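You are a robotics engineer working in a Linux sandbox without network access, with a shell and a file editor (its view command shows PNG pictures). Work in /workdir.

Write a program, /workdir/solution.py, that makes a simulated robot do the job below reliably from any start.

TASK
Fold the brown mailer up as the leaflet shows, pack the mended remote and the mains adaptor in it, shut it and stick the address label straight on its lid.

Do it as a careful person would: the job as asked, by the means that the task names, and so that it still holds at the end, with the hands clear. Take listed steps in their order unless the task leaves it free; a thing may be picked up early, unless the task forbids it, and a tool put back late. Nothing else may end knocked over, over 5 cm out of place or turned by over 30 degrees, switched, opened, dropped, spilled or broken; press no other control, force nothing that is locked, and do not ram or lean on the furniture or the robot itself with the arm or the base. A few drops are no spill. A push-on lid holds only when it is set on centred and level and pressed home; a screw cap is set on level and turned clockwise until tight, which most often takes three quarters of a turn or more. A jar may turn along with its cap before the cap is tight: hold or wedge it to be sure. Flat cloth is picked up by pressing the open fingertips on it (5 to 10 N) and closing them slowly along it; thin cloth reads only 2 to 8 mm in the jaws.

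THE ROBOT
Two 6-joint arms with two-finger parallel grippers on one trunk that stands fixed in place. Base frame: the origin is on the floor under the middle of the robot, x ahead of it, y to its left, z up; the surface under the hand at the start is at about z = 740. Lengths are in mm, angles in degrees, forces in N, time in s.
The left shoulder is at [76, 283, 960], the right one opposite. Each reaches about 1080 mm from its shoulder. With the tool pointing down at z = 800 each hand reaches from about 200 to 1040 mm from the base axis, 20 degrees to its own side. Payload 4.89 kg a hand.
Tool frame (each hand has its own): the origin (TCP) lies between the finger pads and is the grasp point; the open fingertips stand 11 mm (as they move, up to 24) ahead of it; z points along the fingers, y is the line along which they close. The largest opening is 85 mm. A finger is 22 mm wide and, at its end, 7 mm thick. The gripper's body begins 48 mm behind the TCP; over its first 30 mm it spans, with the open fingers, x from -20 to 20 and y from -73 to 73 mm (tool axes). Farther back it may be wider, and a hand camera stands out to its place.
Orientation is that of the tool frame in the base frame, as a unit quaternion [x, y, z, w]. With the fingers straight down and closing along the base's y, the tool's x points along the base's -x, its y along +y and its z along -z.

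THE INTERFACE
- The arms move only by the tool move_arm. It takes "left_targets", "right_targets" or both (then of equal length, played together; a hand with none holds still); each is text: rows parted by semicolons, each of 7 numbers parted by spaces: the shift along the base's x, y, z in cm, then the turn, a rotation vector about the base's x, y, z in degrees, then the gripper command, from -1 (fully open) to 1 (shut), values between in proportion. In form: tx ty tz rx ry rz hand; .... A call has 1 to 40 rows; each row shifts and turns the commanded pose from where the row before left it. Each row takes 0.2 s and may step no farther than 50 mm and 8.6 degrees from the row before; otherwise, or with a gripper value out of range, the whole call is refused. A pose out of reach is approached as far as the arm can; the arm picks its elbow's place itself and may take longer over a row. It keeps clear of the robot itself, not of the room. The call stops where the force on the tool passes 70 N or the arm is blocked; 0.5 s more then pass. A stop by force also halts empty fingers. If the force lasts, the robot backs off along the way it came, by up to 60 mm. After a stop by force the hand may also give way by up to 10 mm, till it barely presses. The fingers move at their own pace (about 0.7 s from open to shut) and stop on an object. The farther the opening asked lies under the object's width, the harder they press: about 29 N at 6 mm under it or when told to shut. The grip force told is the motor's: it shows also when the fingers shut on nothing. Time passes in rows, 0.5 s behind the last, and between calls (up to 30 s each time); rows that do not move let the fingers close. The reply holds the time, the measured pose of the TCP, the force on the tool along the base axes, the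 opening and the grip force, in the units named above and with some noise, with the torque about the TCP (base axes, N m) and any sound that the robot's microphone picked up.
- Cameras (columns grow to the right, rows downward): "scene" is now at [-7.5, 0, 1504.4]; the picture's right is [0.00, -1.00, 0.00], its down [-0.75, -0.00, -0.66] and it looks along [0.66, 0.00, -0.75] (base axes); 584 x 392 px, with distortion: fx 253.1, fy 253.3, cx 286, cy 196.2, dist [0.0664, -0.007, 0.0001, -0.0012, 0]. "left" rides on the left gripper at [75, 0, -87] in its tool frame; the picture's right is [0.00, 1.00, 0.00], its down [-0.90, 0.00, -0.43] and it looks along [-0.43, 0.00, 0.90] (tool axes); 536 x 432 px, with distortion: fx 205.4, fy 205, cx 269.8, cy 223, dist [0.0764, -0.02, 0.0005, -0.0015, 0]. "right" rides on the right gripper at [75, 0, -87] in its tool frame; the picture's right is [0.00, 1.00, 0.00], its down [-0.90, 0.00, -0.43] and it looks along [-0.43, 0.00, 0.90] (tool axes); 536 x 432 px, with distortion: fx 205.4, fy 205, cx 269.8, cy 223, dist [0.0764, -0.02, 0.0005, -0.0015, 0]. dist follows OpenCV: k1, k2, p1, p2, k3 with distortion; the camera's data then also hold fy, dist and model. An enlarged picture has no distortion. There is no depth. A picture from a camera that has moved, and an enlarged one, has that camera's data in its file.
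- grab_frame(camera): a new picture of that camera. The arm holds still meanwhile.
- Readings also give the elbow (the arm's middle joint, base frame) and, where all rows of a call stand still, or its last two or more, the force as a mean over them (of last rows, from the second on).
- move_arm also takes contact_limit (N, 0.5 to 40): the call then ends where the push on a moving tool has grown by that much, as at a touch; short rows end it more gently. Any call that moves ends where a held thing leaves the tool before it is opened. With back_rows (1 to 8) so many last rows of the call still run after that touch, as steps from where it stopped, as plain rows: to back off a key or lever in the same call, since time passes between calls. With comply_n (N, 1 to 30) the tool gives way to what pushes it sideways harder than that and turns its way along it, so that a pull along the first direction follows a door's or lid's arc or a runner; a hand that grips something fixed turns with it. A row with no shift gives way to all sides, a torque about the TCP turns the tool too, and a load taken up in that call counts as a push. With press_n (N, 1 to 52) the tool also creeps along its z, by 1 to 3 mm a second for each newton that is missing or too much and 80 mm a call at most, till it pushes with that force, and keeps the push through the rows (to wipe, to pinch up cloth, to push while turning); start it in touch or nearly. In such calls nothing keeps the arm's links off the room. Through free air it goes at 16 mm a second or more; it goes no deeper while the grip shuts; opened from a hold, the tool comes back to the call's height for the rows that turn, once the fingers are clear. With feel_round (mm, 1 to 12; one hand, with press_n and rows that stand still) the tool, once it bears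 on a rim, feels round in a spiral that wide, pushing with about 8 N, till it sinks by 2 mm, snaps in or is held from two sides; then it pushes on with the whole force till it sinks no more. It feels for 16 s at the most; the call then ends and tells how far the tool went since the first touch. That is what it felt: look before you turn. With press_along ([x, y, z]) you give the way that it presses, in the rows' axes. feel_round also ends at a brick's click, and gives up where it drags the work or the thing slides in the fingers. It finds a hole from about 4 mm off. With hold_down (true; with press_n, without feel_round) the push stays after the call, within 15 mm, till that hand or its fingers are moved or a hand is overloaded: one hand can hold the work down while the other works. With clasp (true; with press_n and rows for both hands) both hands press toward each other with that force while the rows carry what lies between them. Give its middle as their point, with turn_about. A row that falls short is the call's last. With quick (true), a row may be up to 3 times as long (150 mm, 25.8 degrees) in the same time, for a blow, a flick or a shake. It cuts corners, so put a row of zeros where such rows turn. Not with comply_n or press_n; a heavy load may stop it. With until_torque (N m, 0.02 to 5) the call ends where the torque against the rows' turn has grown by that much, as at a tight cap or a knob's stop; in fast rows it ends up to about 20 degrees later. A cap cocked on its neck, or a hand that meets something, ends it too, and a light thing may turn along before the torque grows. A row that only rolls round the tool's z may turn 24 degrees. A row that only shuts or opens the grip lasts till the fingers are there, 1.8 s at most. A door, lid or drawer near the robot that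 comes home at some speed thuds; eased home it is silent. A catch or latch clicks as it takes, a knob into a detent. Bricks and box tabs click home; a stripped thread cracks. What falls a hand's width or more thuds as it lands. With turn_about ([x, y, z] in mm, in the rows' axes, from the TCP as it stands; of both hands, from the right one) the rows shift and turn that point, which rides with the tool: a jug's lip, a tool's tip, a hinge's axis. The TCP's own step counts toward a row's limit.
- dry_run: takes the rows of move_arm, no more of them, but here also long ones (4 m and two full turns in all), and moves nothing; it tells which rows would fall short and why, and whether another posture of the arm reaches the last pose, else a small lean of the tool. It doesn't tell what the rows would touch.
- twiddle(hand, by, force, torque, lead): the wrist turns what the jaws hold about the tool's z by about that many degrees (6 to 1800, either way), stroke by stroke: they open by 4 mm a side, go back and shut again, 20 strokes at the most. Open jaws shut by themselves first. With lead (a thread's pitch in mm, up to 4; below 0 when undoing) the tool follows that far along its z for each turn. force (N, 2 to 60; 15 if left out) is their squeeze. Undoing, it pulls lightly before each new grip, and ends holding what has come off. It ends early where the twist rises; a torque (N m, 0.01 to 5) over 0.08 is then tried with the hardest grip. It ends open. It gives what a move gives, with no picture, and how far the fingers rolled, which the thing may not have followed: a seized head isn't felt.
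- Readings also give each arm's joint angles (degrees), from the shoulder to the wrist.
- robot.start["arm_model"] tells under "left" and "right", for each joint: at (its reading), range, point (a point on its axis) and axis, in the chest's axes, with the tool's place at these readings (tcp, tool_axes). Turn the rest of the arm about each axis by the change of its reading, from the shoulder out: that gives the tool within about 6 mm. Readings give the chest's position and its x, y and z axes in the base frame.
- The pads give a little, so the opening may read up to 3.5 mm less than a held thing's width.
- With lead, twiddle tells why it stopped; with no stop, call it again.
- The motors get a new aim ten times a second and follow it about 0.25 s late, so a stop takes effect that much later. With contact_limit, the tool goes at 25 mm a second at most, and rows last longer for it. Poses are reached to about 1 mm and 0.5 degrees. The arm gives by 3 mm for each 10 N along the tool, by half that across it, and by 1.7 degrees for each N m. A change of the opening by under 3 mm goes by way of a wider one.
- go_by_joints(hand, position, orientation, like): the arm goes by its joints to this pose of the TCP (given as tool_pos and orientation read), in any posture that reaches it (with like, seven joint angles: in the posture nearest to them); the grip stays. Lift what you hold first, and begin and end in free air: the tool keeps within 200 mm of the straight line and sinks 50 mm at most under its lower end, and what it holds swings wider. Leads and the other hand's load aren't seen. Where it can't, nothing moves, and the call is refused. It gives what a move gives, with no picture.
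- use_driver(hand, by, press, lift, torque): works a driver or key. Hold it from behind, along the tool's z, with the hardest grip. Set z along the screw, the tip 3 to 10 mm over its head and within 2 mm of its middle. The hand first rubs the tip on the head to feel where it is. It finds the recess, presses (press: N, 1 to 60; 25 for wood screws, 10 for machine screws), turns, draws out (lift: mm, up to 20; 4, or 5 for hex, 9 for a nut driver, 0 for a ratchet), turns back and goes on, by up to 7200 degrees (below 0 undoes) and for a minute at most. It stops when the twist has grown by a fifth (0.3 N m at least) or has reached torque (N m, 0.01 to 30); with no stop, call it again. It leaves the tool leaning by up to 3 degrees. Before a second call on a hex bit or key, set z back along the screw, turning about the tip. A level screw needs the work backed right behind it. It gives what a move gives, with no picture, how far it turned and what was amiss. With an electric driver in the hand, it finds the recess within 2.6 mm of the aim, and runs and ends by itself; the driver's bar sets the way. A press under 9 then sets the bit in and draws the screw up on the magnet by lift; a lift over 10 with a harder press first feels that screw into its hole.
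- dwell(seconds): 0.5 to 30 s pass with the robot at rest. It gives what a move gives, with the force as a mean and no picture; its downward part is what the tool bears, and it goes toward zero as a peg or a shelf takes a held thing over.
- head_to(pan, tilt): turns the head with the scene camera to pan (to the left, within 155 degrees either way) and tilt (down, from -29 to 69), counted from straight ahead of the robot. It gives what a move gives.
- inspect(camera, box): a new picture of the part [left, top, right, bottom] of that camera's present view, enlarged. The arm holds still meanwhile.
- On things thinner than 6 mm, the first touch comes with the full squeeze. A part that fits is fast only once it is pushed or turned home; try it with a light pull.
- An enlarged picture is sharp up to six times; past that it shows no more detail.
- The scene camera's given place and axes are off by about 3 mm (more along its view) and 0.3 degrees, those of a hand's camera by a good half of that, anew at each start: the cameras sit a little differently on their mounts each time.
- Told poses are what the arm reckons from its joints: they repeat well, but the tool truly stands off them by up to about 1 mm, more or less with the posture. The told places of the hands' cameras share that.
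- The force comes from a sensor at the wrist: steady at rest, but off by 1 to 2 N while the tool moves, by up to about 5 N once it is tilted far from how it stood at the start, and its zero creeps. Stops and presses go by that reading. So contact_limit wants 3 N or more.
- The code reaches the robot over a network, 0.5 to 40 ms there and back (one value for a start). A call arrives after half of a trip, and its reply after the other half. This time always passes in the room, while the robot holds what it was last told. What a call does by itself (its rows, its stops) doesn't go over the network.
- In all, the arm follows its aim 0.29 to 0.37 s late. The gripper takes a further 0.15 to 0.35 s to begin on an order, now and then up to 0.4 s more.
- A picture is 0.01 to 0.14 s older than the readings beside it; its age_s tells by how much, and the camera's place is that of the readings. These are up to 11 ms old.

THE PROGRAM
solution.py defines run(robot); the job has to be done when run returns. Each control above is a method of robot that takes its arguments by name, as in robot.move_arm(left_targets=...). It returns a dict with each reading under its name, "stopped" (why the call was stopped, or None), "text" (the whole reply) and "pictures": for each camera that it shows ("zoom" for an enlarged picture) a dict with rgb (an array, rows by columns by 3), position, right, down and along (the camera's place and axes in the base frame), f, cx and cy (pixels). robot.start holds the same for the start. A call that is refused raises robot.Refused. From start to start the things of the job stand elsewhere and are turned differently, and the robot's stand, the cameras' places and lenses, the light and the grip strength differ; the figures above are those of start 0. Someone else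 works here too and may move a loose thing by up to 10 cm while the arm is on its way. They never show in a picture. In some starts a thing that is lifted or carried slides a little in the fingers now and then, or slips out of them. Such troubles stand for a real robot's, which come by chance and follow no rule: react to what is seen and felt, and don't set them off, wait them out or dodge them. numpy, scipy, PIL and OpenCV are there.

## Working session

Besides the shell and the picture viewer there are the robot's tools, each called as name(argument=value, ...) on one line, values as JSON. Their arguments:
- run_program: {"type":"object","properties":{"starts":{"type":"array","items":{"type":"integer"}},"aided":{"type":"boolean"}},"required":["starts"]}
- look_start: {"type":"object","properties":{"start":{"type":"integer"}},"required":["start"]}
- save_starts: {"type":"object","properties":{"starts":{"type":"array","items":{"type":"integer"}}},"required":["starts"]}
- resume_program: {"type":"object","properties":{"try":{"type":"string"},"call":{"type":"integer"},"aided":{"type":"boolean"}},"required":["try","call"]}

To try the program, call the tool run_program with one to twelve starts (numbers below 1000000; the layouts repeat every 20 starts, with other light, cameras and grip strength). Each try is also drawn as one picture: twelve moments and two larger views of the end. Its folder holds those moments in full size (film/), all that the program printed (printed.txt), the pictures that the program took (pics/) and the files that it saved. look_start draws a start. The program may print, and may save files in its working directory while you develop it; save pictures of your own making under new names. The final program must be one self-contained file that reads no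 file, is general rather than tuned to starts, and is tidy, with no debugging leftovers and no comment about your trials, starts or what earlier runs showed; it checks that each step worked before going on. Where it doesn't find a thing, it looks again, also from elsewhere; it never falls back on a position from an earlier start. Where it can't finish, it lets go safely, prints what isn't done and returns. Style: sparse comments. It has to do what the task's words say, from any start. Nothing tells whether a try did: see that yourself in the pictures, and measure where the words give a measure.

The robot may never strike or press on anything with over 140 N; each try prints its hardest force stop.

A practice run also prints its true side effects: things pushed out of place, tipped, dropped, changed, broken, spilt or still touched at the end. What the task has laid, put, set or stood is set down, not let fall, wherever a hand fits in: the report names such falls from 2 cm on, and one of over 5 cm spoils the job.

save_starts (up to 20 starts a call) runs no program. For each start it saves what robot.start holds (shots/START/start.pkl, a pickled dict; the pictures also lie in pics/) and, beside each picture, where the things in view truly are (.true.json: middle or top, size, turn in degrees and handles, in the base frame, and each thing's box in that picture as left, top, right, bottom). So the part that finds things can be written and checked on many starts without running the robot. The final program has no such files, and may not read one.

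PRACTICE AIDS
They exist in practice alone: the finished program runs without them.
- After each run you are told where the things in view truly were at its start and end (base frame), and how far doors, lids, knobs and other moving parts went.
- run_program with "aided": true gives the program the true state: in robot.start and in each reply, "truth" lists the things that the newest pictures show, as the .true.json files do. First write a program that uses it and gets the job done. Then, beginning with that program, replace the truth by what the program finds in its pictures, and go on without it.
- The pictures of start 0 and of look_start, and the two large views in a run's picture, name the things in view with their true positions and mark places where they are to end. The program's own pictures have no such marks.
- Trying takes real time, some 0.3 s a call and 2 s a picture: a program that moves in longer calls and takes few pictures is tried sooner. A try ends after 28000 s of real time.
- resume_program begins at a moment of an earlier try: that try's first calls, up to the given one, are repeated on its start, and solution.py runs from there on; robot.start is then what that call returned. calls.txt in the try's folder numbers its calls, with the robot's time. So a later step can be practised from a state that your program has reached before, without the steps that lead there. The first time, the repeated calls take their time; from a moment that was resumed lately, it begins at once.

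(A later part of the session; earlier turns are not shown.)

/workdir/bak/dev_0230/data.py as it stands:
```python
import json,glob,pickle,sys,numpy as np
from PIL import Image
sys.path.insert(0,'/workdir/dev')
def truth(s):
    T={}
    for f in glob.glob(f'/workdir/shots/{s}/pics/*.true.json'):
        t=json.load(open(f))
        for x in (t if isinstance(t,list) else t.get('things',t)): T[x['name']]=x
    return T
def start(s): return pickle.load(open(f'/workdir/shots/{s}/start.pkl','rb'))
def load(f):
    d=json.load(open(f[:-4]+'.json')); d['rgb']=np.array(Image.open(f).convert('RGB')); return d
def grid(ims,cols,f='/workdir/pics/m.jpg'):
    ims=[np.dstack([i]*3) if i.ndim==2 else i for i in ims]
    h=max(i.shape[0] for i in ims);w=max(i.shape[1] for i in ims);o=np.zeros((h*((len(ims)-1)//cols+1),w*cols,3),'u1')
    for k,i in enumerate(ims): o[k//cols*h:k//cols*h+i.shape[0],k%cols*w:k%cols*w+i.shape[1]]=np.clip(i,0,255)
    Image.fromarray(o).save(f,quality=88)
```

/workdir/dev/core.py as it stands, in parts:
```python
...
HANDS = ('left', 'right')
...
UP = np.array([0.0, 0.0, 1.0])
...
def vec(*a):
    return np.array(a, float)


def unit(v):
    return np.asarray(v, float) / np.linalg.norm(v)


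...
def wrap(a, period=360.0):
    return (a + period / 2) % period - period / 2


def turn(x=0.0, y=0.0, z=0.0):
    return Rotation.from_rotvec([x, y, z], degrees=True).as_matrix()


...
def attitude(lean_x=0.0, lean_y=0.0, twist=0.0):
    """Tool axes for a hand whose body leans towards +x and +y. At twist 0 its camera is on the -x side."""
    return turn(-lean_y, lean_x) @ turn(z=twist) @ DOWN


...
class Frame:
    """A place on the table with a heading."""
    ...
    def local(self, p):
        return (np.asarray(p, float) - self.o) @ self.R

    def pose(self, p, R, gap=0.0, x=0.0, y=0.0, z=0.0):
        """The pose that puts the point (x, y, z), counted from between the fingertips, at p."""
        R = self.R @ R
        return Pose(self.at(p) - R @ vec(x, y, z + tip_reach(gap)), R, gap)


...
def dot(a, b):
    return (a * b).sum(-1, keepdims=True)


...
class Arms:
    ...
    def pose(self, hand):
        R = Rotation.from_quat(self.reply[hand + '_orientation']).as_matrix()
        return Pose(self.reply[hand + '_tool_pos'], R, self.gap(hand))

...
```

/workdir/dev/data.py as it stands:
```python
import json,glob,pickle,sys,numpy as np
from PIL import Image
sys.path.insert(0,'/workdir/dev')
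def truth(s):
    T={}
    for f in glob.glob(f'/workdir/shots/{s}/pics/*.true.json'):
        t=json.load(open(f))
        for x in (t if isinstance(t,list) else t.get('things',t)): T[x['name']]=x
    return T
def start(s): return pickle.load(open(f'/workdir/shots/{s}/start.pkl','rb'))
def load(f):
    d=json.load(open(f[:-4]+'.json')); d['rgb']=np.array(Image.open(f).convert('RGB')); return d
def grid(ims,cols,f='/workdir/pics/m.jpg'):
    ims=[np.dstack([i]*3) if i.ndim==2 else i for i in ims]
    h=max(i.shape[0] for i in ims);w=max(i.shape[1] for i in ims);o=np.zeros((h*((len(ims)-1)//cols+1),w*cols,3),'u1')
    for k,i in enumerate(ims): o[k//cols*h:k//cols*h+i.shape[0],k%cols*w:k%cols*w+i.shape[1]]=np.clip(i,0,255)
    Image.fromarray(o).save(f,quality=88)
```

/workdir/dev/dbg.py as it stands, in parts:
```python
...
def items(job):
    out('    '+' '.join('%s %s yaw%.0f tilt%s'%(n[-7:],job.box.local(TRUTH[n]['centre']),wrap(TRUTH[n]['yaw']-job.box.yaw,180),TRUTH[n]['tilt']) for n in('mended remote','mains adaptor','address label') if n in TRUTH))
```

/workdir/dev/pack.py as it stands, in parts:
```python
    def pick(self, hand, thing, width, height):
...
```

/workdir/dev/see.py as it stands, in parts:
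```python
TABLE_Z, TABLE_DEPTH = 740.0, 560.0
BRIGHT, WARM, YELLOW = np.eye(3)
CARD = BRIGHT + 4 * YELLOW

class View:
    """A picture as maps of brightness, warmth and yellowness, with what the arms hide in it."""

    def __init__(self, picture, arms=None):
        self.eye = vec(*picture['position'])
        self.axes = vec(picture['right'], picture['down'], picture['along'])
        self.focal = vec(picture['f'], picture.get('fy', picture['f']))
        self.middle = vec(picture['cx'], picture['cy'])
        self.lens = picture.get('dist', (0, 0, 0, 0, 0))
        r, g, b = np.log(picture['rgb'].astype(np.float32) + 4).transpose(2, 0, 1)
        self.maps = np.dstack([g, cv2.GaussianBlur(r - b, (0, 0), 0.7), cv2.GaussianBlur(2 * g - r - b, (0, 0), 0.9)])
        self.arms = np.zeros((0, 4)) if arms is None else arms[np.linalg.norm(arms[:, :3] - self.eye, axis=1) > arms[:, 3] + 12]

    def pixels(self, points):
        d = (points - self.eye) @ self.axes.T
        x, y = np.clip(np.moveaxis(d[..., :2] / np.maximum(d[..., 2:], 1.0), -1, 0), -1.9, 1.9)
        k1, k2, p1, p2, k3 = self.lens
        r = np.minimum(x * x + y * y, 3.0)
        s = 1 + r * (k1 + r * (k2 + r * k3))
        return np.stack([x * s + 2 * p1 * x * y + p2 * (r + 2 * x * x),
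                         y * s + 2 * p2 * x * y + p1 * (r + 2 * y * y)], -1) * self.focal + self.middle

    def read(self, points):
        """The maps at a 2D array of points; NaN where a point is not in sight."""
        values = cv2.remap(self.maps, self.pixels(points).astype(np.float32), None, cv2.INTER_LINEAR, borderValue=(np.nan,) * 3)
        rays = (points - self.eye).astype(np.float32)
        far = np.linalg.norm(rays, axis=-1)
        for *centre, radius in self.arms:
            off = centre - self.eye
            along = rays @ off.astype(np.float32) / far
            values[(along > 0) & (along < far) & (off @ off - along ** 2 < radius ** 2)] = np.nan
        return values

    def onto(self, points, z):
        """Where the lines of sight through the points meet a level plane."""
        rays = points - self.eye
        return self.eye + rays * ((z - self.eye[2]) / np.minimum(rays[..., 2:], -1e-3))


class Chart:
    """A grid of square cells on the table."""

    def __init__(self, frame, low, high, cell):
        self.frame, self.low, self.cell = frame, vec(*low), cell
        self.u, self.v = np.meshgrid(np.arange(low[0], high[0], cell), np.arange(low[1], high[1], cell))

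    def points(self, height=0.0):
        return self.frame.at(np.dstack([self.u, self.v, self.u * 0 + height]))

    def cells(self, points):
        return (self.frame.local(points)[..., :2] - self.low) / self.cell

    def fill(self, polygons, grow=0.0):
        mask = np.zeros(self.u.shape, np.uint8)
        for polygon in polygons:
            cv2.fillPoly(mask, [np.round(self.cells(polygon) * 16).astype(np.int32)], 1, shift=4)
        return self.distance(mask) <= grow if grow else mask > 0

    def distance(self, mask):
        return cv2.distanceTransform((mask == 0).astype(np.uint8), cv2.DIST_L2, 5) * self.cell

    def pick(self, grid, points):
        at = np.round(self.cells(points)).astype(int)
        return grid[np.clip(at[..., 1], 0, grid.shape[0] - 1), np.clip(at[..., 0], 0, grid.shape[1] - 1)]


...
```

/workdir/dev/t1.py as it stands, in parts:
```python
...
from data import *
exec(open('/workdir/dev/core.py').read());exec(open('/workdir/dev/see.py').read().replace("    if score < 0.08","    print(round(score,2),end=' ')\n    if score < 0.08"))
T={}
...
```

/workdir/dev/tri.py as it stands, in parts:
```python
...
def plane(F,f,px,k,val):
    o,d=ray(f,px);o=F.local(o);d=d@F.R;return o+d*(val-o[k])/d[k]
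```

View /workdir/pics/m.jpg

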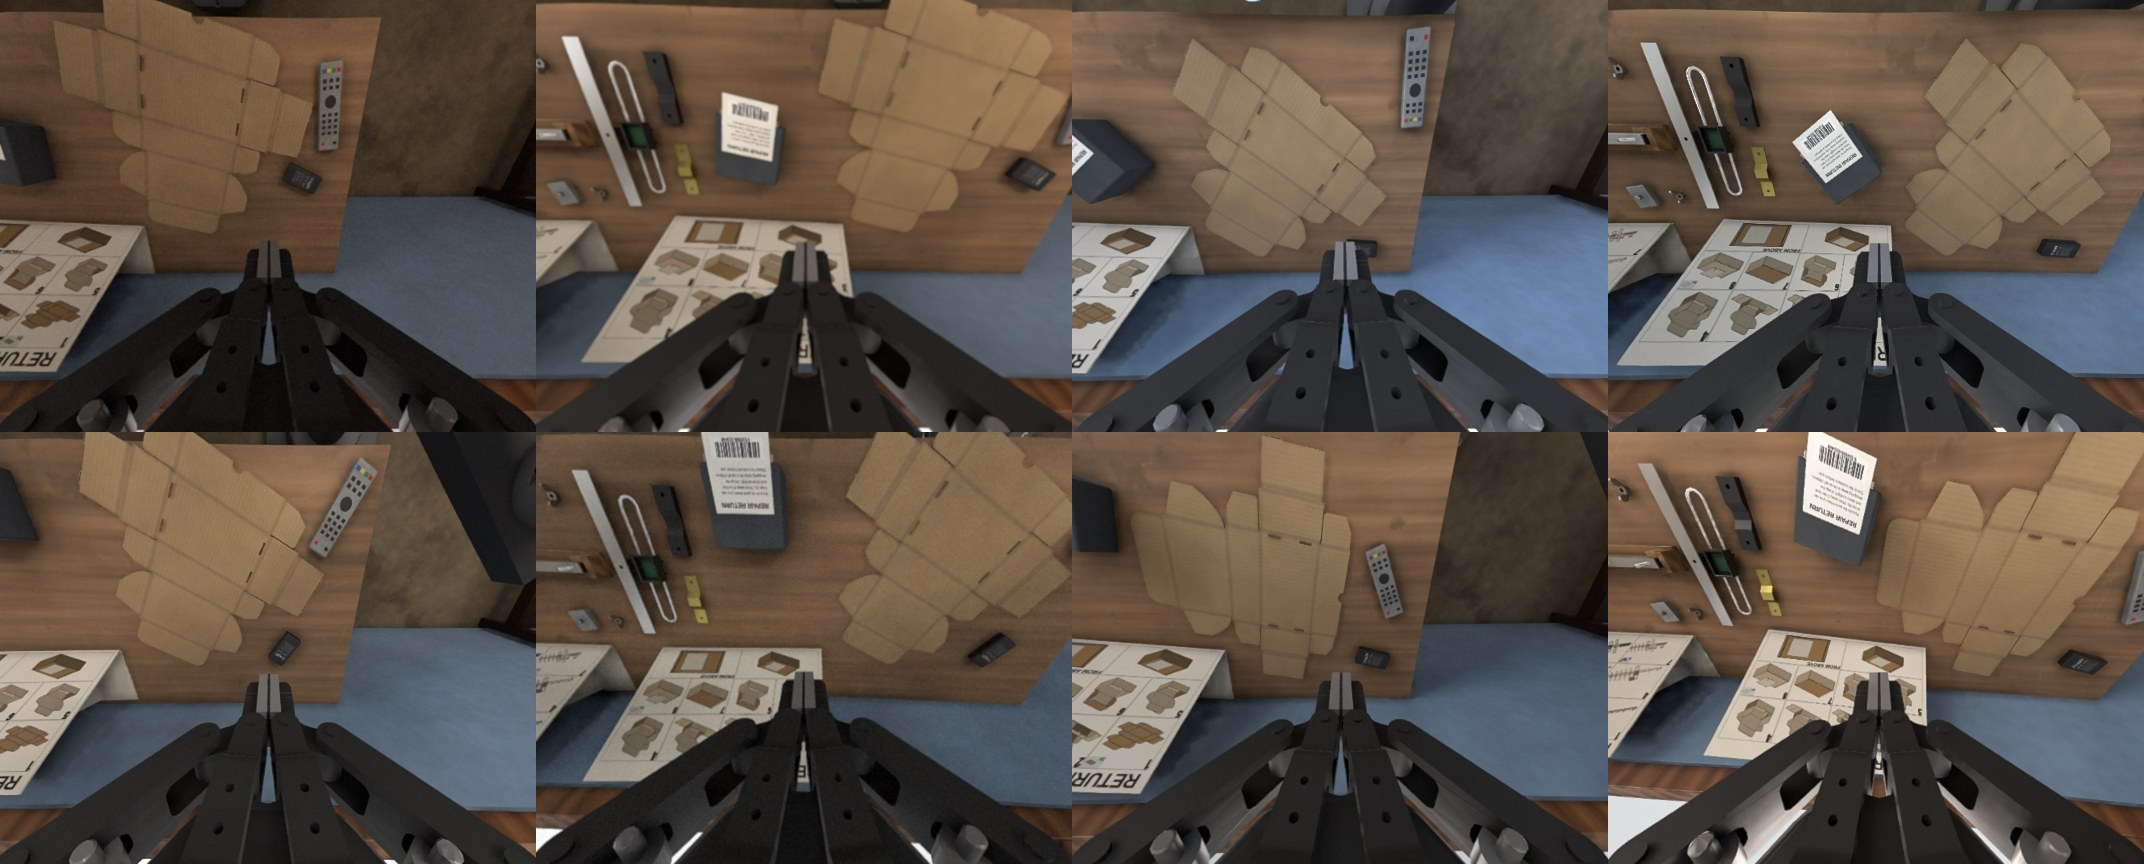

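```bash
cd /workdir
python3 - <<'EOF'
s=open('/workdir/dev/see.py').read()
a=s.index("class View:");b=s.index("class Chart:")
view='''class View:
    """A picture as maps of brightness, warmth and yellowness; NaN where the arms are in the way."""

    def __init__(self, picture, arms):
        self.eye = vec(*picture['position'])
        self.axes = vec(picture['right'], picture['down'], picture['along'])
        self.focal = vec(picture['f'], picture.get('fy', picture['f']))
        self.middle = vec(picture['cx'], picture['cy'])
        self.lens = vec(*picture.get('dist', (0, 0, 0, 0, 0)))
        r, g, b = np.log(picture['rgb'].astype(np.float32) + 4).transpose(2, 0, 1)
        self.maps = np.dstack([g, cv2.GaussianBlur(r - b, (0, 0), 0.7), cv2.GaussianBlur(2 * g - r - b, (0, 0), 0.9)])
        flat = (np.dstack(np.meshgrid(*map(np.arange, g.shape[::-1]))) - self.middle) / self.focal
        flat = cv2.undistortPoints(flat.reshape(-1, 1, 2), np.eye(3), self.lens).reshape(flat.shape)
        rays = np.dstack([flat, np.ones(g.shape)]) @ self.axes
        rays /= np.linalg.norm(rays, axis=-1, keepdims=True)
        for *centre, radius in arms:
            off = centre - self.eye
            if off @ off > 70 ** 2:
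                self.maps[rays @ off > math.sqrt(max(0, off @ off - (radius * 1.1 + 6) ** 2))] = np.nan

    def pixels(self, points):
        d = (points - self.eye) @ self.axes.T
        flat = d[..., :2] / np.maximum(d[..., 2:], 1.0)
        x, y = np.moveaxis(flat * np.minimum(1, 1.75 / (np.linalg.norm(flat, axis=-1, keepdims=True) + 1e-9)), -1, 0)
        k1, k2, p1, p2, k3 = self.lens
        r = x * x + y * y
        s = 1 + r * (k1 + r * (k2 + r * k3))
        return np.stack([x * s + 2 * p1 * x * y + p2 * (r + 2 * x * x),
                         y * s + 2 * p2 * x * y + p1 * (r + 2 * y * y)], -1) * self.focal + self.middle

    def sample(self, pixels):
        return cv2.remap(self.maps, pixels.astype(np.float32), None, cv2.INTER_LINEAR, borderValue=(np.nan,) * 3)

    def read(self, points):
        """The maps at a 2D array of points."""
        return self.sample(self.pixels(points))

    def onto(self, points, z):
        """Where the lines of sight through the points meet a level plane."""
        rays = points - self.eye
        return self.eye + rays * ((z - self.eye[2]) / np.minimum(rays[..., 2:], -1.0))


'''
open('/workdir/dev/see.py','w').write(s[:a]+view+s[b:])
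EOF
cat > dev/t5.py <<'EOF'
from data import *
exec(open('/workdir/dev/core.py').read());exec(open('/workdir/dev/see.py').read())
ims=[]
for s in (3,17):
    D=pickle.load(open(f'/workdir/runs/048_start{s}/survey.pkl','rb'))
    for c in ('left','right','scene'):
        v=View(D[c],D['shapes']);im=D[c]['rgb'].copy();m=np.isnan(v.maps[...,0]);im[m,1]=im[m,1]//2+90;ims.append(im)
grid(ims,3)
EOF
cd dev; time python3 t5.py
```

```text
real	0m2.313s
user	0m1.431s
sys	0m0.206s
```

View /workdir/pics/m.jpg

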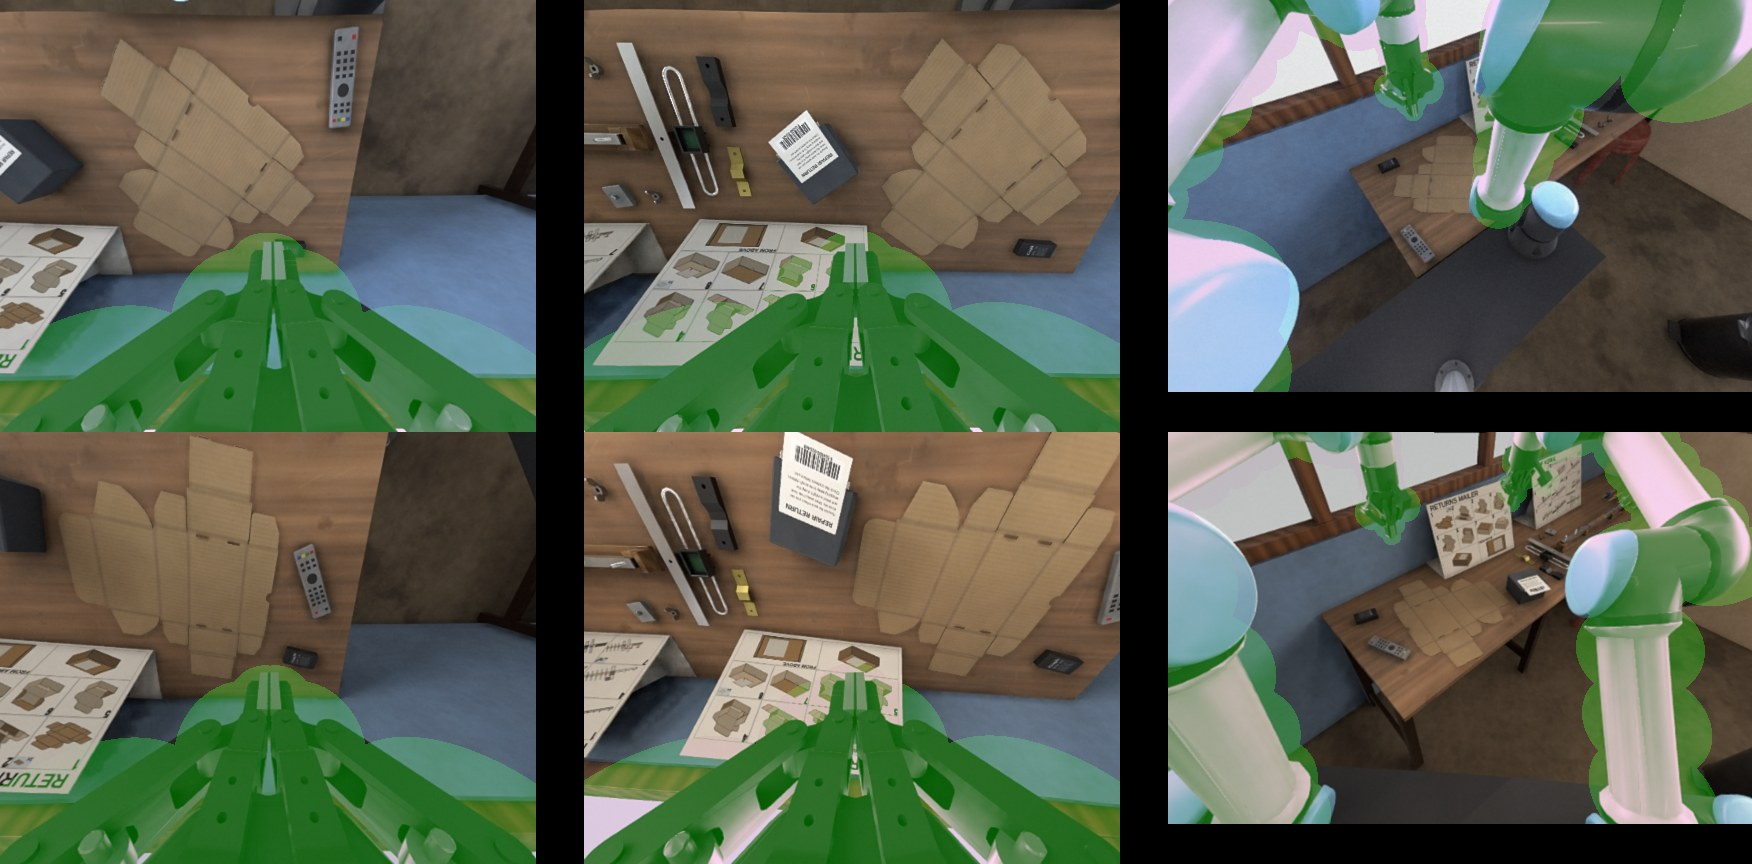

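```bash
cd /workdir; cat > dev/find.py <<'EOF'


def rectangle(width, length, height=0.0, v=0.0):
    return vec((-1, -1, 0), (1, -1, 0), (1, 1, 0), (-1, 1, 0)) * (width / 2, length / 2, 0) + (0, v, height)


def block(width, length, height, v=0.0):
    foot, top = rectangle(width, length, 0, v), rectangle(width, length, height, v)
    return [vec(foot[k - 1], foot[k], top[k], top[k - 1]) for k in range(4)] + [top]


def beads(polygon, step):
    """Points along a polygon's sides, the way each side runs, and its number."""
    found = []
    for k, (a, b) in enumerate(zip(polygon, np.roll(polygon, -1, 0))):
        n = max(1, round(np.linalg.norm(b - a) / step))
        found += [(a + (b - a) * (i + 0.5) / n, unit(b - a), k) for i in range(n)]
    return [np.array(column) for column in zip(*found)]


def search(views, chart, feature, points, normals, groups, yaws):
    """The place on the chart where the feature falls off across an outline, in its weakest group of points too."""
    slopes = []
    for view in views:
        slope = np.dstack(np.gradient(view.read(chart.points(points[:, 2].mean())) @ feature)[::-1])
        slopes.append(slope / np.sqrt(dot(slope, slope) + 0.08 ** 2))
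    slope = np.nansum(slopes, 0) / np.maximum(np.isfinite(slopes).sum(0), 1)
    slope = cv2.GaussianBlur(slope.astype(np.float32), (0, 0), 1.0)
    half = int(np.linalg.norm(points[:, :2], axis=1).max() / chart.cell) + 2
    best = -np.inf, None
    for yaw in yaws:
        cells = np.round(points @ turn(z=-yaw) / chart.cell).astype(int) + half
        scores = []
        for group in np.unique(groups):
            kernel, mine = np.zeros((2 * half + 1, 2 * half + 1, 2), np.float32), groups == group
            np.add.at(kernel, (cells[mine, 1], cells[mine, 0]), -(normals[mine] @ turn(z=-yaw))[:, :2] / mine.sum())
            scores.append(sum(cv2.filter2D(slope[..., k], -1, kernel[..., k], borderType=cv2.BORDER_CONSTANT) for k in (0, 1)))
        _, score, _, (i, j) = cv2.minMaxLoc(0.7 * np.min(scores, 0) + 0.3 * np.mean(scores, 0))
        if score > best[0]:
            best = score, Frame(*chart.frame.at((chart.u[j, i], chart.v[j, i], 0)), chart.frame.yaw + yaw)
    return best


def rim(view, frame, faces, chosen):
    """Points on the visible edges of the chosen faces, their outward direction in the picture, and the face of each."""
    painted = np.zeros(2 * np.array(view.maps.shape[:2]), np.uint8)
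    for k in sorted(range(len(faces)), key=lambda k: (k in chosen and faces[k][:, 2].min() > 10, faces[k][:, 2].max())):
        outline = np.vstack([np.linspace(a, b, 5) for a, b in zip(faces[k], np.roll(faces[k], -1, 0))])
        cv2.fillPoly(painted, [np.round(view.pixels(frame.at(outline)) * 32).astype(np.int32)], k + 1, shift=4)
    found = []
    for k in chosen:
        points, along, _ = beads(faces[k], 6.0)
        at = view.pixels(frame.at(points))
        along = view.pixels(frame.at(points + along)) - at
        normals = along[:, ::-1] * (1, -1) / np.sqrt(dot(along, along) + 1e-9)
        normals *= np.sign(dot(normals, at - view.pixels(frame.at(faces[k].mean(0)))))
        inner, outer = (cv2.remap(painted, ((at + normals * d) * 2)[None].astype(np.float32), None, cv2.INTER_NEAREST)[0] for d in (-1.2, 3.0))
        keep = np.isin(inner - 1, chosen) & ((outer == 0) | [faces[j - 1][:, 2].min() < faces[k][:, 2].min() - 30 and j - 1 not in chosen for j in outer])
        found.append((points[keep], normals[keep], np.full(keep.sum(), k)))
    return [np.concatenate(column) for column in zip(*found)]


def edges(view, frame, points, normals, feature, reach):
    """How far off, in mm, the feature's steepest fall lies from each point; how that changes with the frame; how steep it is."""
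    at = view.pixels(frame.at(points))
    moves = (vec(1, 0, 0), vec(0, 1, 0), np.cross(UP, points) / 100)
    change = np.hstack([dot(view.pixels(frame.at(points + move)) - at, normals) for move in moves])
    scale = np.hypot(change[:, 0], change[:, 1]) + 1e-9
    step = np.clip(reach * scale / 8, 0.3, None)
    ticks = np.arange(-12, 13)
    profile = view.sample(at[:, None] + normals[:, None] * (step[:, None] * ticks)[..., None]) @ feature
    fall = profile[:, :-6] - profile[:, 6:] + 2 * (profile[:, 2:-4] - profile[:, 4:-2])
    seen = np.isfinite(fall).all(1) & (scale > 0.1)
    fall = np.nan_to_num(fall)
    top = np.argmax(fall[:, 1:-1] * (1 - 0.4 * (ticks[4:-4] / 8) ** 2), 1) + 1
    a, b, c = (fall[np.arange(len(top)), top + k] for k in (-1, 0, 1))
    off = (top - 9 + np.clip((c - a) / (2 * (2 * b - a - c) + 1e-6), -0.5, 0.5)) * step / scale
    return off[seen], (change / scale[:, None])[seen], b[seen], scale[seen], seen


def fit(views, frame, faces, chosen, feature, reaches=(12, 7, 4, 3)):
    """Shifts and turns a frame till the chosen faces' edges lie on edges in the pictures.
    Returns it, with the share of each face's visible edge that was found, and the number of points looked at."""
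    for reach in reaches:
        rows = []
        for view in views:
            points, normals, names = rim(view, frame, faces, chosen)
            if len(points):
                *found, seen = edges(view, frame, points, normals, feature, reach)
                rows.append((*found, names[seen]))
        if not rows:
            return frame, np.zeros(0, bool), np.zeros(0, int)
        off, change, steep, scale, names = (np.concatenate(column) for column in zip(*rows))
        trust = np.clip(steep / 0.25 - 0.4, 0, 1) * np.minimum(scale, 1.0) ** 2
        move = np.zeros(3)
        for width in reach * vec(1, 0.6, 0.4, 0.3, 0.3):
            weight = trust / (1 + ((off - change @ move) / width) ** 2) ** 2
            move = np.linalg.solve((change.T * weight) @ change + 0.3 * np.eye(3), (change.T * weight) @ off)
        frame = Frame(*frame.at((move[0], move[1], 0)), frame.yaw + math.degrees(move[2] / 100))
    return frame, (steep > 0.15) & (np.abs(off - change @ move) < 1.5 + 1 / scale), names


PANELS = {'base': (None, None, rectangle(201.8, 118)[:, :2]),
          'front': ('base', (0, -1, 59), vec((-97.5, -59), (-97.5, -124), (97.5, -124), (97.5, -59))),
          'back': ('base', (0, 1, 59), vec((-97.5, 59), (97.5, 59), (97.5, 124), (-97.5, 124))),
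          'lid': ('back', (0, 1, 124), rectangle(178.6, 114.5, v=181.25)[:, :2]),
          'flap': ('lid', (0, 1, 238.5), vec((-85, 238.5), (85, 238.5), (85, 275), (78.5, 290), (63, 296.5), (-63, 296.5), (-78.5, 290), (-85, 275)))}
for s in (-1, 1):
    PANELS['wing', s] = 'lid', (s, 0, 89.3), vec((89.3, 126), (100, 128), (110, 133), (125, 146), (145, 174), (145, 211), (89.3, 231)) * (s, 1)
    PANELS['wall', s] = 'base', (s, 0, 100.9), vec((100.9, -60.3), (165.8, -60.3), (165.8, 60.3), (100.9, 60.3)) * (s, 1)
    PANELS['top', s] = ('wall', s), (s, 0, 165.8), vec((164.3, -59), (174.1, -59), (174.1, 59), (164.3, 59)) * (s, 1)
    PANELS['inner', s] = ('top', s), (s, 0, 172.6), vec((172.6, -56), (236, -53), (236, 53), (172.6, 56)) * (s, 1)
    for e in (-1, 1):
        PANELS['ear', s, e] = ('front', 'back')[e > 0], (s, 0, 97.4), vec((97.4, 62), (148, 62), (151.7, 66), (151.7, 106), (126.5, 120), (97.4, 122)) * (s, e)
NAMES = list(PANELS)


def mailer_faces(angles):
    """The upper sides of the mailer's panels, with its creases bent by these angles."""
    faces = []
    for name, (_, _, outline) in PANELS.items():
        face = np.column_stack([outline, np.zeros(len(outline))])
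        while name != 'base':
            parent, (u, v, far), _ = PANELS[name]
            out = vec(u, v, 0)
            face = (face - out * far) @ turn(*np.cross(out, UP) * angles.get(name, 0)).T + out * far
            name = parent
        faces.append(face + UP * 3)
    return faces


def find_mailer(views, table, angles):
    faces = mailer_faces(angles)
    level = [k for k, face in enumerate(faces) if np.ptp(face[:, 2]) < 1 and face[0, 2] < 10]
    chart = Chart(Frame(0, 0, 0, 0), (-320, -320), (320, 320), 2.0)
    card = chart.fill(faces, 2)
    points, normals = [], []
    for k in level:
        p, along, _ = beads(faces[k], 6.0)
        n = np.cross(along, UP)
        n *= np.sign(dot(n, p - faces[k].mean(0)))
        free = ~chart.pick(card, p + 8 * n)
        points, normals = points + [p[free]], normals + [n[free]]
    points, normals = np.vstack(points), np.vstack(normals)
    return search(views, Chart(table, (-120, -120), (900, 620), 5.0), CARD, points, normals, 0 * points[:, 0], np.arange(0, 360, 2.5))


def find_block(views, table, size, feature, period=180):
    points, along, sides = beads(rectangle(*size), 4.0)
    inner = (np.abs(points[:, :2]) < vec(*size[:2]) / 2 - 6).any(1)
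    chart = Chart(table, (-20, -60), (900, TABLE_DEPTH + 10), 4.0)
    return search(views, chart, feature, points[inner], np.cross(along, UP)[inner], sides[inner], np.arange(0, period, 4.0))
EOF
cat > dev/t6.py <<'EOF'
from data import *
import time
for n in ('core','see','find'): exec(open('/workdir/dev/%s.py'%n).read())
def err(f,t,per=360): return '%s%+.1f'%(np.round(f.local(t['centre'])[:2],1),wrap(t['yaw']-f.yaw,per))
for s in (0,3,7,9,11,13,15,17,19):
    D=pickle.load(open(f'/workdir/runs/048_start{s}/survey.pkl','rb'));tr={t['name']:t for t in D['truth']};table=Frame(*D['table'])
    V=[View(D[c],D['shapes']) for c in ('left','right')];t0=time.time()
    sc,f=find_mailer(V,table,{});F=mailer_faces({});g,ok,nm=fit(V,f,F,list(range(len(F))),CARD)
    o='%d mailer %.2f %s ok%.2f n%d %.1fs'%(s,sc,err(g,tr['brown mailer']),ok.mean(),len(ok),time.time()-t0)
    for n,size,feat in (('mended remote',(42,152,16),-WARM),('mains adaptor',(44,84,23),-WARM-0.4*BRIGHT)):
        sc,f=find_block(V,table,(*size[:2],size[2]*.6),feat);g,ok,nm=fit(V,f,block(*size),list(range(5)),feat)
        o+=' | %.2f %s ok%.2f'%(sc,err(g,tr[n],180),ok.mean())
    sc,f=find_block(V,table,(92,92,75.2),BRIGHT,90);g,ok,nm=fit(V,f,[rectangle(92,92,75.2)],[0],BRIGHT)
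    o+=' | %.2f %s ok%.2f %.1fs'%(sc,err(g,tr['address label'],90),ok.mean(),time.time()-t0)
    print(o,flush=True)
EOF
cd dev; python3 t6.py
```

```text
<string>:58: RuntimeWarning: overflow encountered in scalar subtract
Traceback (most recent call last):
  File "/workdir/dev/t6.py", line 8, in <module>
    sc,f=find_mailer(V,table,{});F=mailer_faces({});g,ok,nm=fit(V,f,F,list(range(len(F))),CARD)
                                                            ~~~^^^^^^^^^^^^^^^^^^^^^^^^^^^^^^^^
  File "<string>", line 87, in fit
  File "<string>", line 58, in rim
IndexError: list index out of range
```

```bash
cd /workdir/dev; python3 - <<'EOF'
s=open('find.py').read()
s=s.replace("""        keep = np.isin(inner - 1, chosen) & ((outer == 0) | [faces[j - 1][:, 2].min() < faces[k][:, 2].min() - 30 and j - 1 not in chosen for j in outer])
""","""        keep = np.isin(inner, chosen) & ~np.isin(outer, chosen) & (lows[outer] < lows[k] - 30)
""")
s=s.replace("""    painted = np.zeros(2 * np.array(view.maps.shape[:2]), np.uint8)
    for k in sorted(range(len(faces)), key=lambda k: (k in chosen and faces[k][:, 2].min() > 10, faces[k][:, 2].max())):""","""    painted = np.full(2 * np.array(view.maps.shape[:2]), len(faces), np.uint8)
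    lows = vec(*[face[:, 2].min() for face in faces], -np.inf)
    for k in sorted(range(len(faces)), key=lambda k: (k in chosen and lows[k] > 10, faces[k][:, 2].max())):""")
s=s.replace("astype(np.int32)], k + 1, shift=4)","astype(np.int32)], k, shift=4)")
s=s.replace("None, cv2.INTER_NEAREST)[0] for d in (-1.2, 3.0))","None, cv2.INTER_NEAREST, borderValue=len(faces))[0]\n                        for d in (-1.2, 3.0))")
open('find.py','w').write(s)
EOF
python3 t6.py
```

```text
0 mailer 0.67 [-1.2  1.2]-0.0 ok0.98 n573 2.1s | 0.65 [-2.5  0.7]+0.3 ok0.92 | 0.57 [0.1 4.3]+0.5 ok0.82 | 0.67 [1.9 3.8]-0.0 ok0.88 9.7s
3 mailer 0.68 [1.7 1.4]-0.6 ok0.98 n603 2.2s | 0.64 [1.  0.2]-0.1 ok0.98 | 0.48 [-3.5  1.1]-16.8 ok0.39 | 0.51 [-0.5 -0.5]+0.5 ok1.00 7.9s
7 mailer 0.59 [-1.7 -1.3]+0.4 ok0.94 n541 1.2s | 0.63 [2.4 0.8]+0.4 ok0.97 | 0.52 [1.9 1.2]-0.4 ok0.71 | 0.23 [-329.4 -138.9]+26.6 ok0.44 3.7s
9 mailer 0.67 [-0.1  4.9]-0.2 ok0.66 n548 2.0s | 0.45 [ 3.3 -1.7]+0.6 ok0.95 | 0.50 [-1.   1.8]-0.4 ok0.79 | 0.54 [ 1.7 -0.5]+0.5 ok0.86 6.0s
11 mailer 0.69 [-2.  -1.5]+0.1 ok0.97 n581 2.8s | 0.61 [-2.8 -0.4]+0.1 ok0.98 | 0.46 [-3.1  4.4]-16.5 ok0.49 | 0.51 [ 0.4 -2.8]-0.3 ok0.86 7.4s
13 mailer 0.51 [-2.8  4.1]+0.1 ok0.86 n510 1.5s | 0.63 [5.  3.1]-0.4 ok0.90 | 0.52 [0.3 5.7]-0.3 ok0.74 | 0.47 [1.7 4.2]+0.1 ok0.97 5.1s
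15 mailer 0.70 [-2. -1.]-0.0 ok0.98 n581 2.0s | 0.68 [-4.6  0.9]-0.1 ok0.99 | 0.50 [-2.2  7.5]-0.1 ok0.73 | 0.54 [0.9 2.5]+0.0 ok0.98 5.3s
17 mailer 0.71 [-1.5 -2. ]-0.2 ok0.98 n582 3.4s | 0.58 [-1.4  3.8]-0.1 ok0.96 | 0.61 [3.6 5.9]+0.1 ok0.85 | 0.47 [ 1.7 -0.4]+0.1 ok1.00 9.0s
19 mailer 0.71 [0.8 2.6]-0.4 ok0.82 n559 1.7s | 0.66 [1.8 2.8]+0.3 ok0.99 | 0.53 [-1.1  2.9]+0.8 ok0.75 | 0.61 [1.6 0.4]+4.8 ok0.61 8.1s
```

```bash
cd /workdir/dev; cat > t7.py <<'EOF'
from data import *
for n in ('core','see','find'): exec(open('/workdir/dev/%s.py'%n).read())
ims=[]
for s,c in ((0,'left'),(7,'left'),(15,'left'),(19,'left'),(19,'right'),(11,'right')):
    D=pickle.load(open(f'/workdir/runs/048_start{s}/survey.pkl','rb'));tr={t['name']:t for t in D['truth']}
    t=tr['mains adaptor'];f=Frame(*t['centre'][:2],740,t['yaw']);v=View(D[c],D['shapes'])
    q=v.pixels(f.at((0,0,12))).astype(int);K=5;o=q-32
    M=np.array([[K,0,-o[0]*K],[0,K,-o[1]*K]],float)
    im=cv2.warpAffine((255*(D[c]['rgb']/255)**.6).astype('u1'),M,(320,320),flags=cv2.INTER_CUBIC)
    for face in block(44,84,23): cv2.polylines(im,[((v.pixels(f.at(face))-o)*K).astype(np.int32)],True,(0,255,0))
    ims.append(im)
grid(ims,6)
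EOF
python3 t7.py
```

```text
(no output)
```

View /workdir/pics/m.jpg

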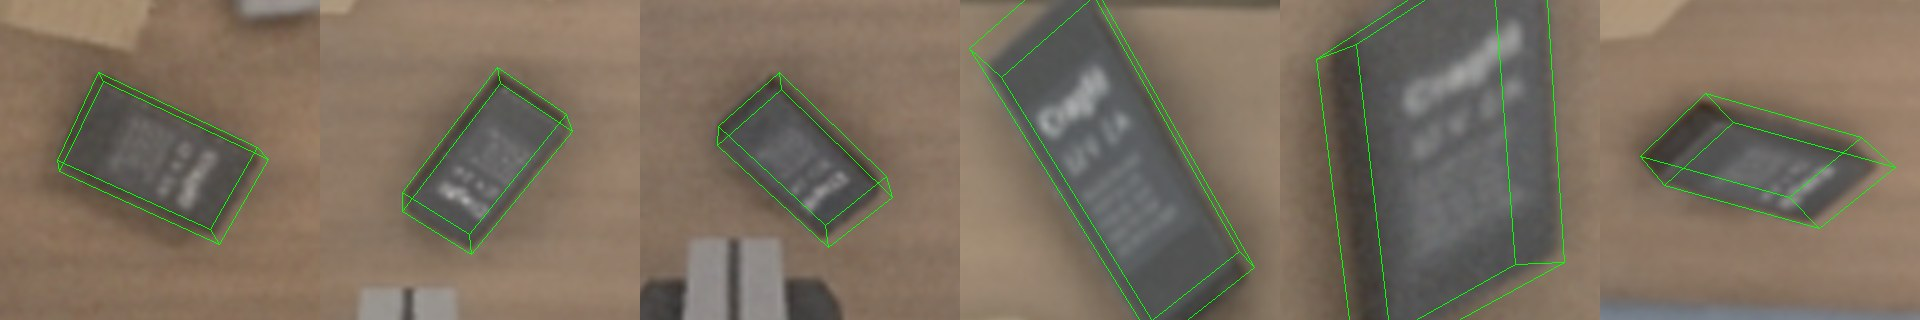

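```bash
cd /workdir/dev; python3 - <<'EOF'
s=open('see.py').read()
s=s.replace("""    def __init__(self, picture, arms):
        self.eye = vec(*picture['position'])
        self.axes = vec(picture['right'], picture['down'], picture['along'])
""","""    def __init__(self, picture, arms, camera='scene', mount=np.zeros(6)):
        self.told = vec(*picture['position']), vec(picture['right'], picture['down'], picture['along'])
        self.camera = camera
        self.remount(mount)
""")
s=s.replace("""    def pixels(self, points):""","""    def remount(self, mount):
        \"\"\"Corrects the told place by a shift and a turn in the camera's own axes.\"\"\"
        eye, axes = self.told
        self.mount, self.eye, self.axes = mount, eye + mount[:3] @ axes, turn(*mount[3:]).T @ axes

    def pixels(self, points):""")
open('see.py','w').write(s)
s=open('find.py').read()
a=s.index("def edges(");b=s.index("PANELS = {")
s=s[:a]+'''def edges(view, points, normals, feature, reach):
    """For the points in sight: how many mm off the feature's steepest fall lies, and how that depends on the point."""
    at = view.pixels(points)
    change = np.hstack([dot(view.pixels(points + move) - at, normals) for move in np.eye(3)])
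    scale = np.hypot(change[:, 0], change[:, 1]) + 1e-9
    step = np.clip(reach * scale / 8, 0.3, None)
    ticks = np.arange(-12, 13)
    profile = view.sample(at[:, None] + normals[:, None] * (step[:, None] * ticks)[..., None]) @ feature
    fall = profile[:, :-6] - profile[:, 6:] + 2 * (profile[:, 2:-4] - profile[:, 4:-2])
    seen = np.isfinite(fall).all(1) & (scale > 0.1)
    fall = np.nan_to_num(fall)
    top = np.argmax(fall[:, 1:-1] * (1 - 0.4 * (ticks[4:-4] / 8) ** 2), 1) + 1
    a, b, c = (fall[np.arange(len(top)), top + k] for k in (-1, 0, 1))
    off = (top - 9 + np.clip((c - a) / (2 * (2 * b - a - c) + 1e-6), -0.5, 0.5)) * step / scale
    return seen, off, change / scale[:, None], b, scale


class Fit:
    """Shifts and turns a frame till the edges of the chosen faces lie on edges in the pictures.
    With learn, the cameras' mounts are fitted too."""

    def __init__(self, views, frame, faces, chosen, feature, reaches=(12, 7, 4, 3), learn=False):
        self.frame, self.found, self.faces = frame, np.zeros(0, bool), np.zeros(0, int)
        for reach in reaches:
            rows = [row for view in views for row in self.measure(view, faces, chosen, feature, reach, learn)]
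            if not rows:
                break
            off, change, steep, scale, self.faces = (np.concatenate(column) for column in zip(*rows))
            mounts = [next((v.mount for v in views if v.camera == hand), np.zeros(6)) * learn for hand in HANDS]
            prior = np.diag(vec(0.3, 0.3, 0.3, 3, *2 * [0.2, 0.2, 0.2, 20, 20, 20]))
            trust = np.clip(steep / 0.25 - 0.4, 0, 1) * np.minimum(scale, 1.0) ** 2
            move = np.zeros(16)
            for width in reach * vec(1, 0.6, 0.4, 0.3, 0.3):
                weighted = change.T * trust / (1 + ((off - change @ move) / width) ** 2) ** 2
                move = np.linalg.solve(weighted @ change + prior, weighted @ off - prior @ vec(0, 0, 0, 0, *mounts[0], *mounts[1]))
            self.frame = Frame(*self.frame.o + (move[0], move[1], 0), self.frame.yaw + math.degrees(move[2] / 100))
            self.found = (steep > 0.15) & (np.abs(off - change @ move) < 1.5 + 1 / scale)
            for view in views if learn else ():
                view.remount(view.mount + move[4:].reshape(2, 6)[HANDS.index(view.camera)])

    def measure(self, view, faces, chosen, feature, reach, learn):
        points, normals, names = rim(view, self.frame, faces, chosen)
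        if len(points):
            points = self.frame.at(points)
            seen, off, slope, steep, scale = edges(view, points, normals, feature, reach)
            camera = -np.hstack([slope @ view.axes.T, np.radians(np.cross(points - view.eye, slope) @ view.axes.T)]) * learn
            change = np.hstack([slope[:, :2], np.cross(points - self.frame.o, slope)[:, 2:] / 100, 1 / scale[:, None],
                                *(camera * (view.camera == hand) for hand in HANDS)])
            yield off[seen], change[seen], steep[seen], scale[seen], names[seen]

    def share(self, faces=None, least=12):
        """How much of the edges in sight was found; NaN where too little is in sight."""
        found = self.found if faces is None else self.found[np.isin(self.faces, faces)]
        return found.mean() if len(found) >= least else np.nan


'''+s[b:]
open('find.py','w').write(s)
EOF
cat > t6.py <<'EOF'
from data import *
import time
for n in ('core','see','find'): exec(open('/workdir/dev/%s.py'%n).read())
np.set_printoptions(precision=2,suppress=True,linewidth=200)
def err(f,t,per=360): return '%s%+.1f'%(np.round(f.local(t['centre'])[:2],1),wrap(t['yaw']-f.yaw,per))
for s in (0,3,7,9,11,13,15,17,19):
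    D=pickle.load(open(f'/workdir/runs/048_start{s}/survey.pkl','rb'));tr={t['name']:t for t in D['truth']};table=Frame(*D['table'])
    V=[View(D[c],D['shapes'],c) for c in ('left','right')];t0=time.time()
    sc,f=find_mailer(V,table,{});F=mailer_faces({});g=Fit(V,f,F,list(range(len(F))),CARD,learn=True)
    print('%d mailer %.2f %s ok%.2f'%(s,sc,err(g.frame,tr['brown mailer']),g.share()),V[0].mount,V[1].mount,flush=True)
EOF
python3 t6.py
```

```text
0 mailer 0.67 [-1.9  1.8]-0.0 ok0.99 [-0.04  0.15 -0.65  0.09 -0.03 -0.01] [ 0.28 -1.    2.51  0.04 -0.02  0.01]
3 mailer 0.68 [0.  1.3]-0.6 ok0.98 [-0.85  0.1  -0.24  0.16 -0.05 -0.02] [ 0.69 -0.64  1.22 -0.    0.01  0.  ]
7 mailer 0.59 [-1.5  0.5]+0.2 ok0.98 [-0.21  0.09  0.33  0.07 -0.02  0.13] [ 0.12  0.88 -1.93 -0.01  0.23 -0.03]
9 mailer 0.67 [0.4 1. ]-0.3 ok0.97 [ 0.38  1.52  1.67 -0.14  0.05 -0.06] [-0.44 -1.35 -1.37  0.16  0.04 -0.05]
11 mailer 0.69 [-1.9 -0.6]-0.0 ok0.97 [ 0.07  1.03 -2.27 -0.02 -0.09  0.01] [-0.12  0.18 -0.01  0.12  0.1   0.01]
13 mailer 0.51 [-1.9  4.1]-0.1 ok0.98 [ 0.42 -1.4   1.88  0.14  0.09  0.07] [-0.91  0.19  0.97 -0.1  -0.17 -0.07]
15 mailer 0.70 [-2.2  0.6]+0.1 ok0.99 [ 0.59  0.09 -1.92  0.05 -0.04  0.07] [-0.25 -0.08  1.66  0.04  0.04 -0.  ]
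17 mailer 0.71 [-0.9 -1.5]-0.2 ok0.98 [ 0.13  0.47  0.08 -0.04  0.08  0.01] [ 0.01 -1.06  0.6  -0.12 -0.04 -0.03]
19 mailer 0.71 [-2.7  0.1]-0.3 ok0.98 [-0.42 -0.64 -2.84  0.1  -0.15  0.03] [ 0.87 -0.13  3.28 -0.01 -0.14 -0.08]
```

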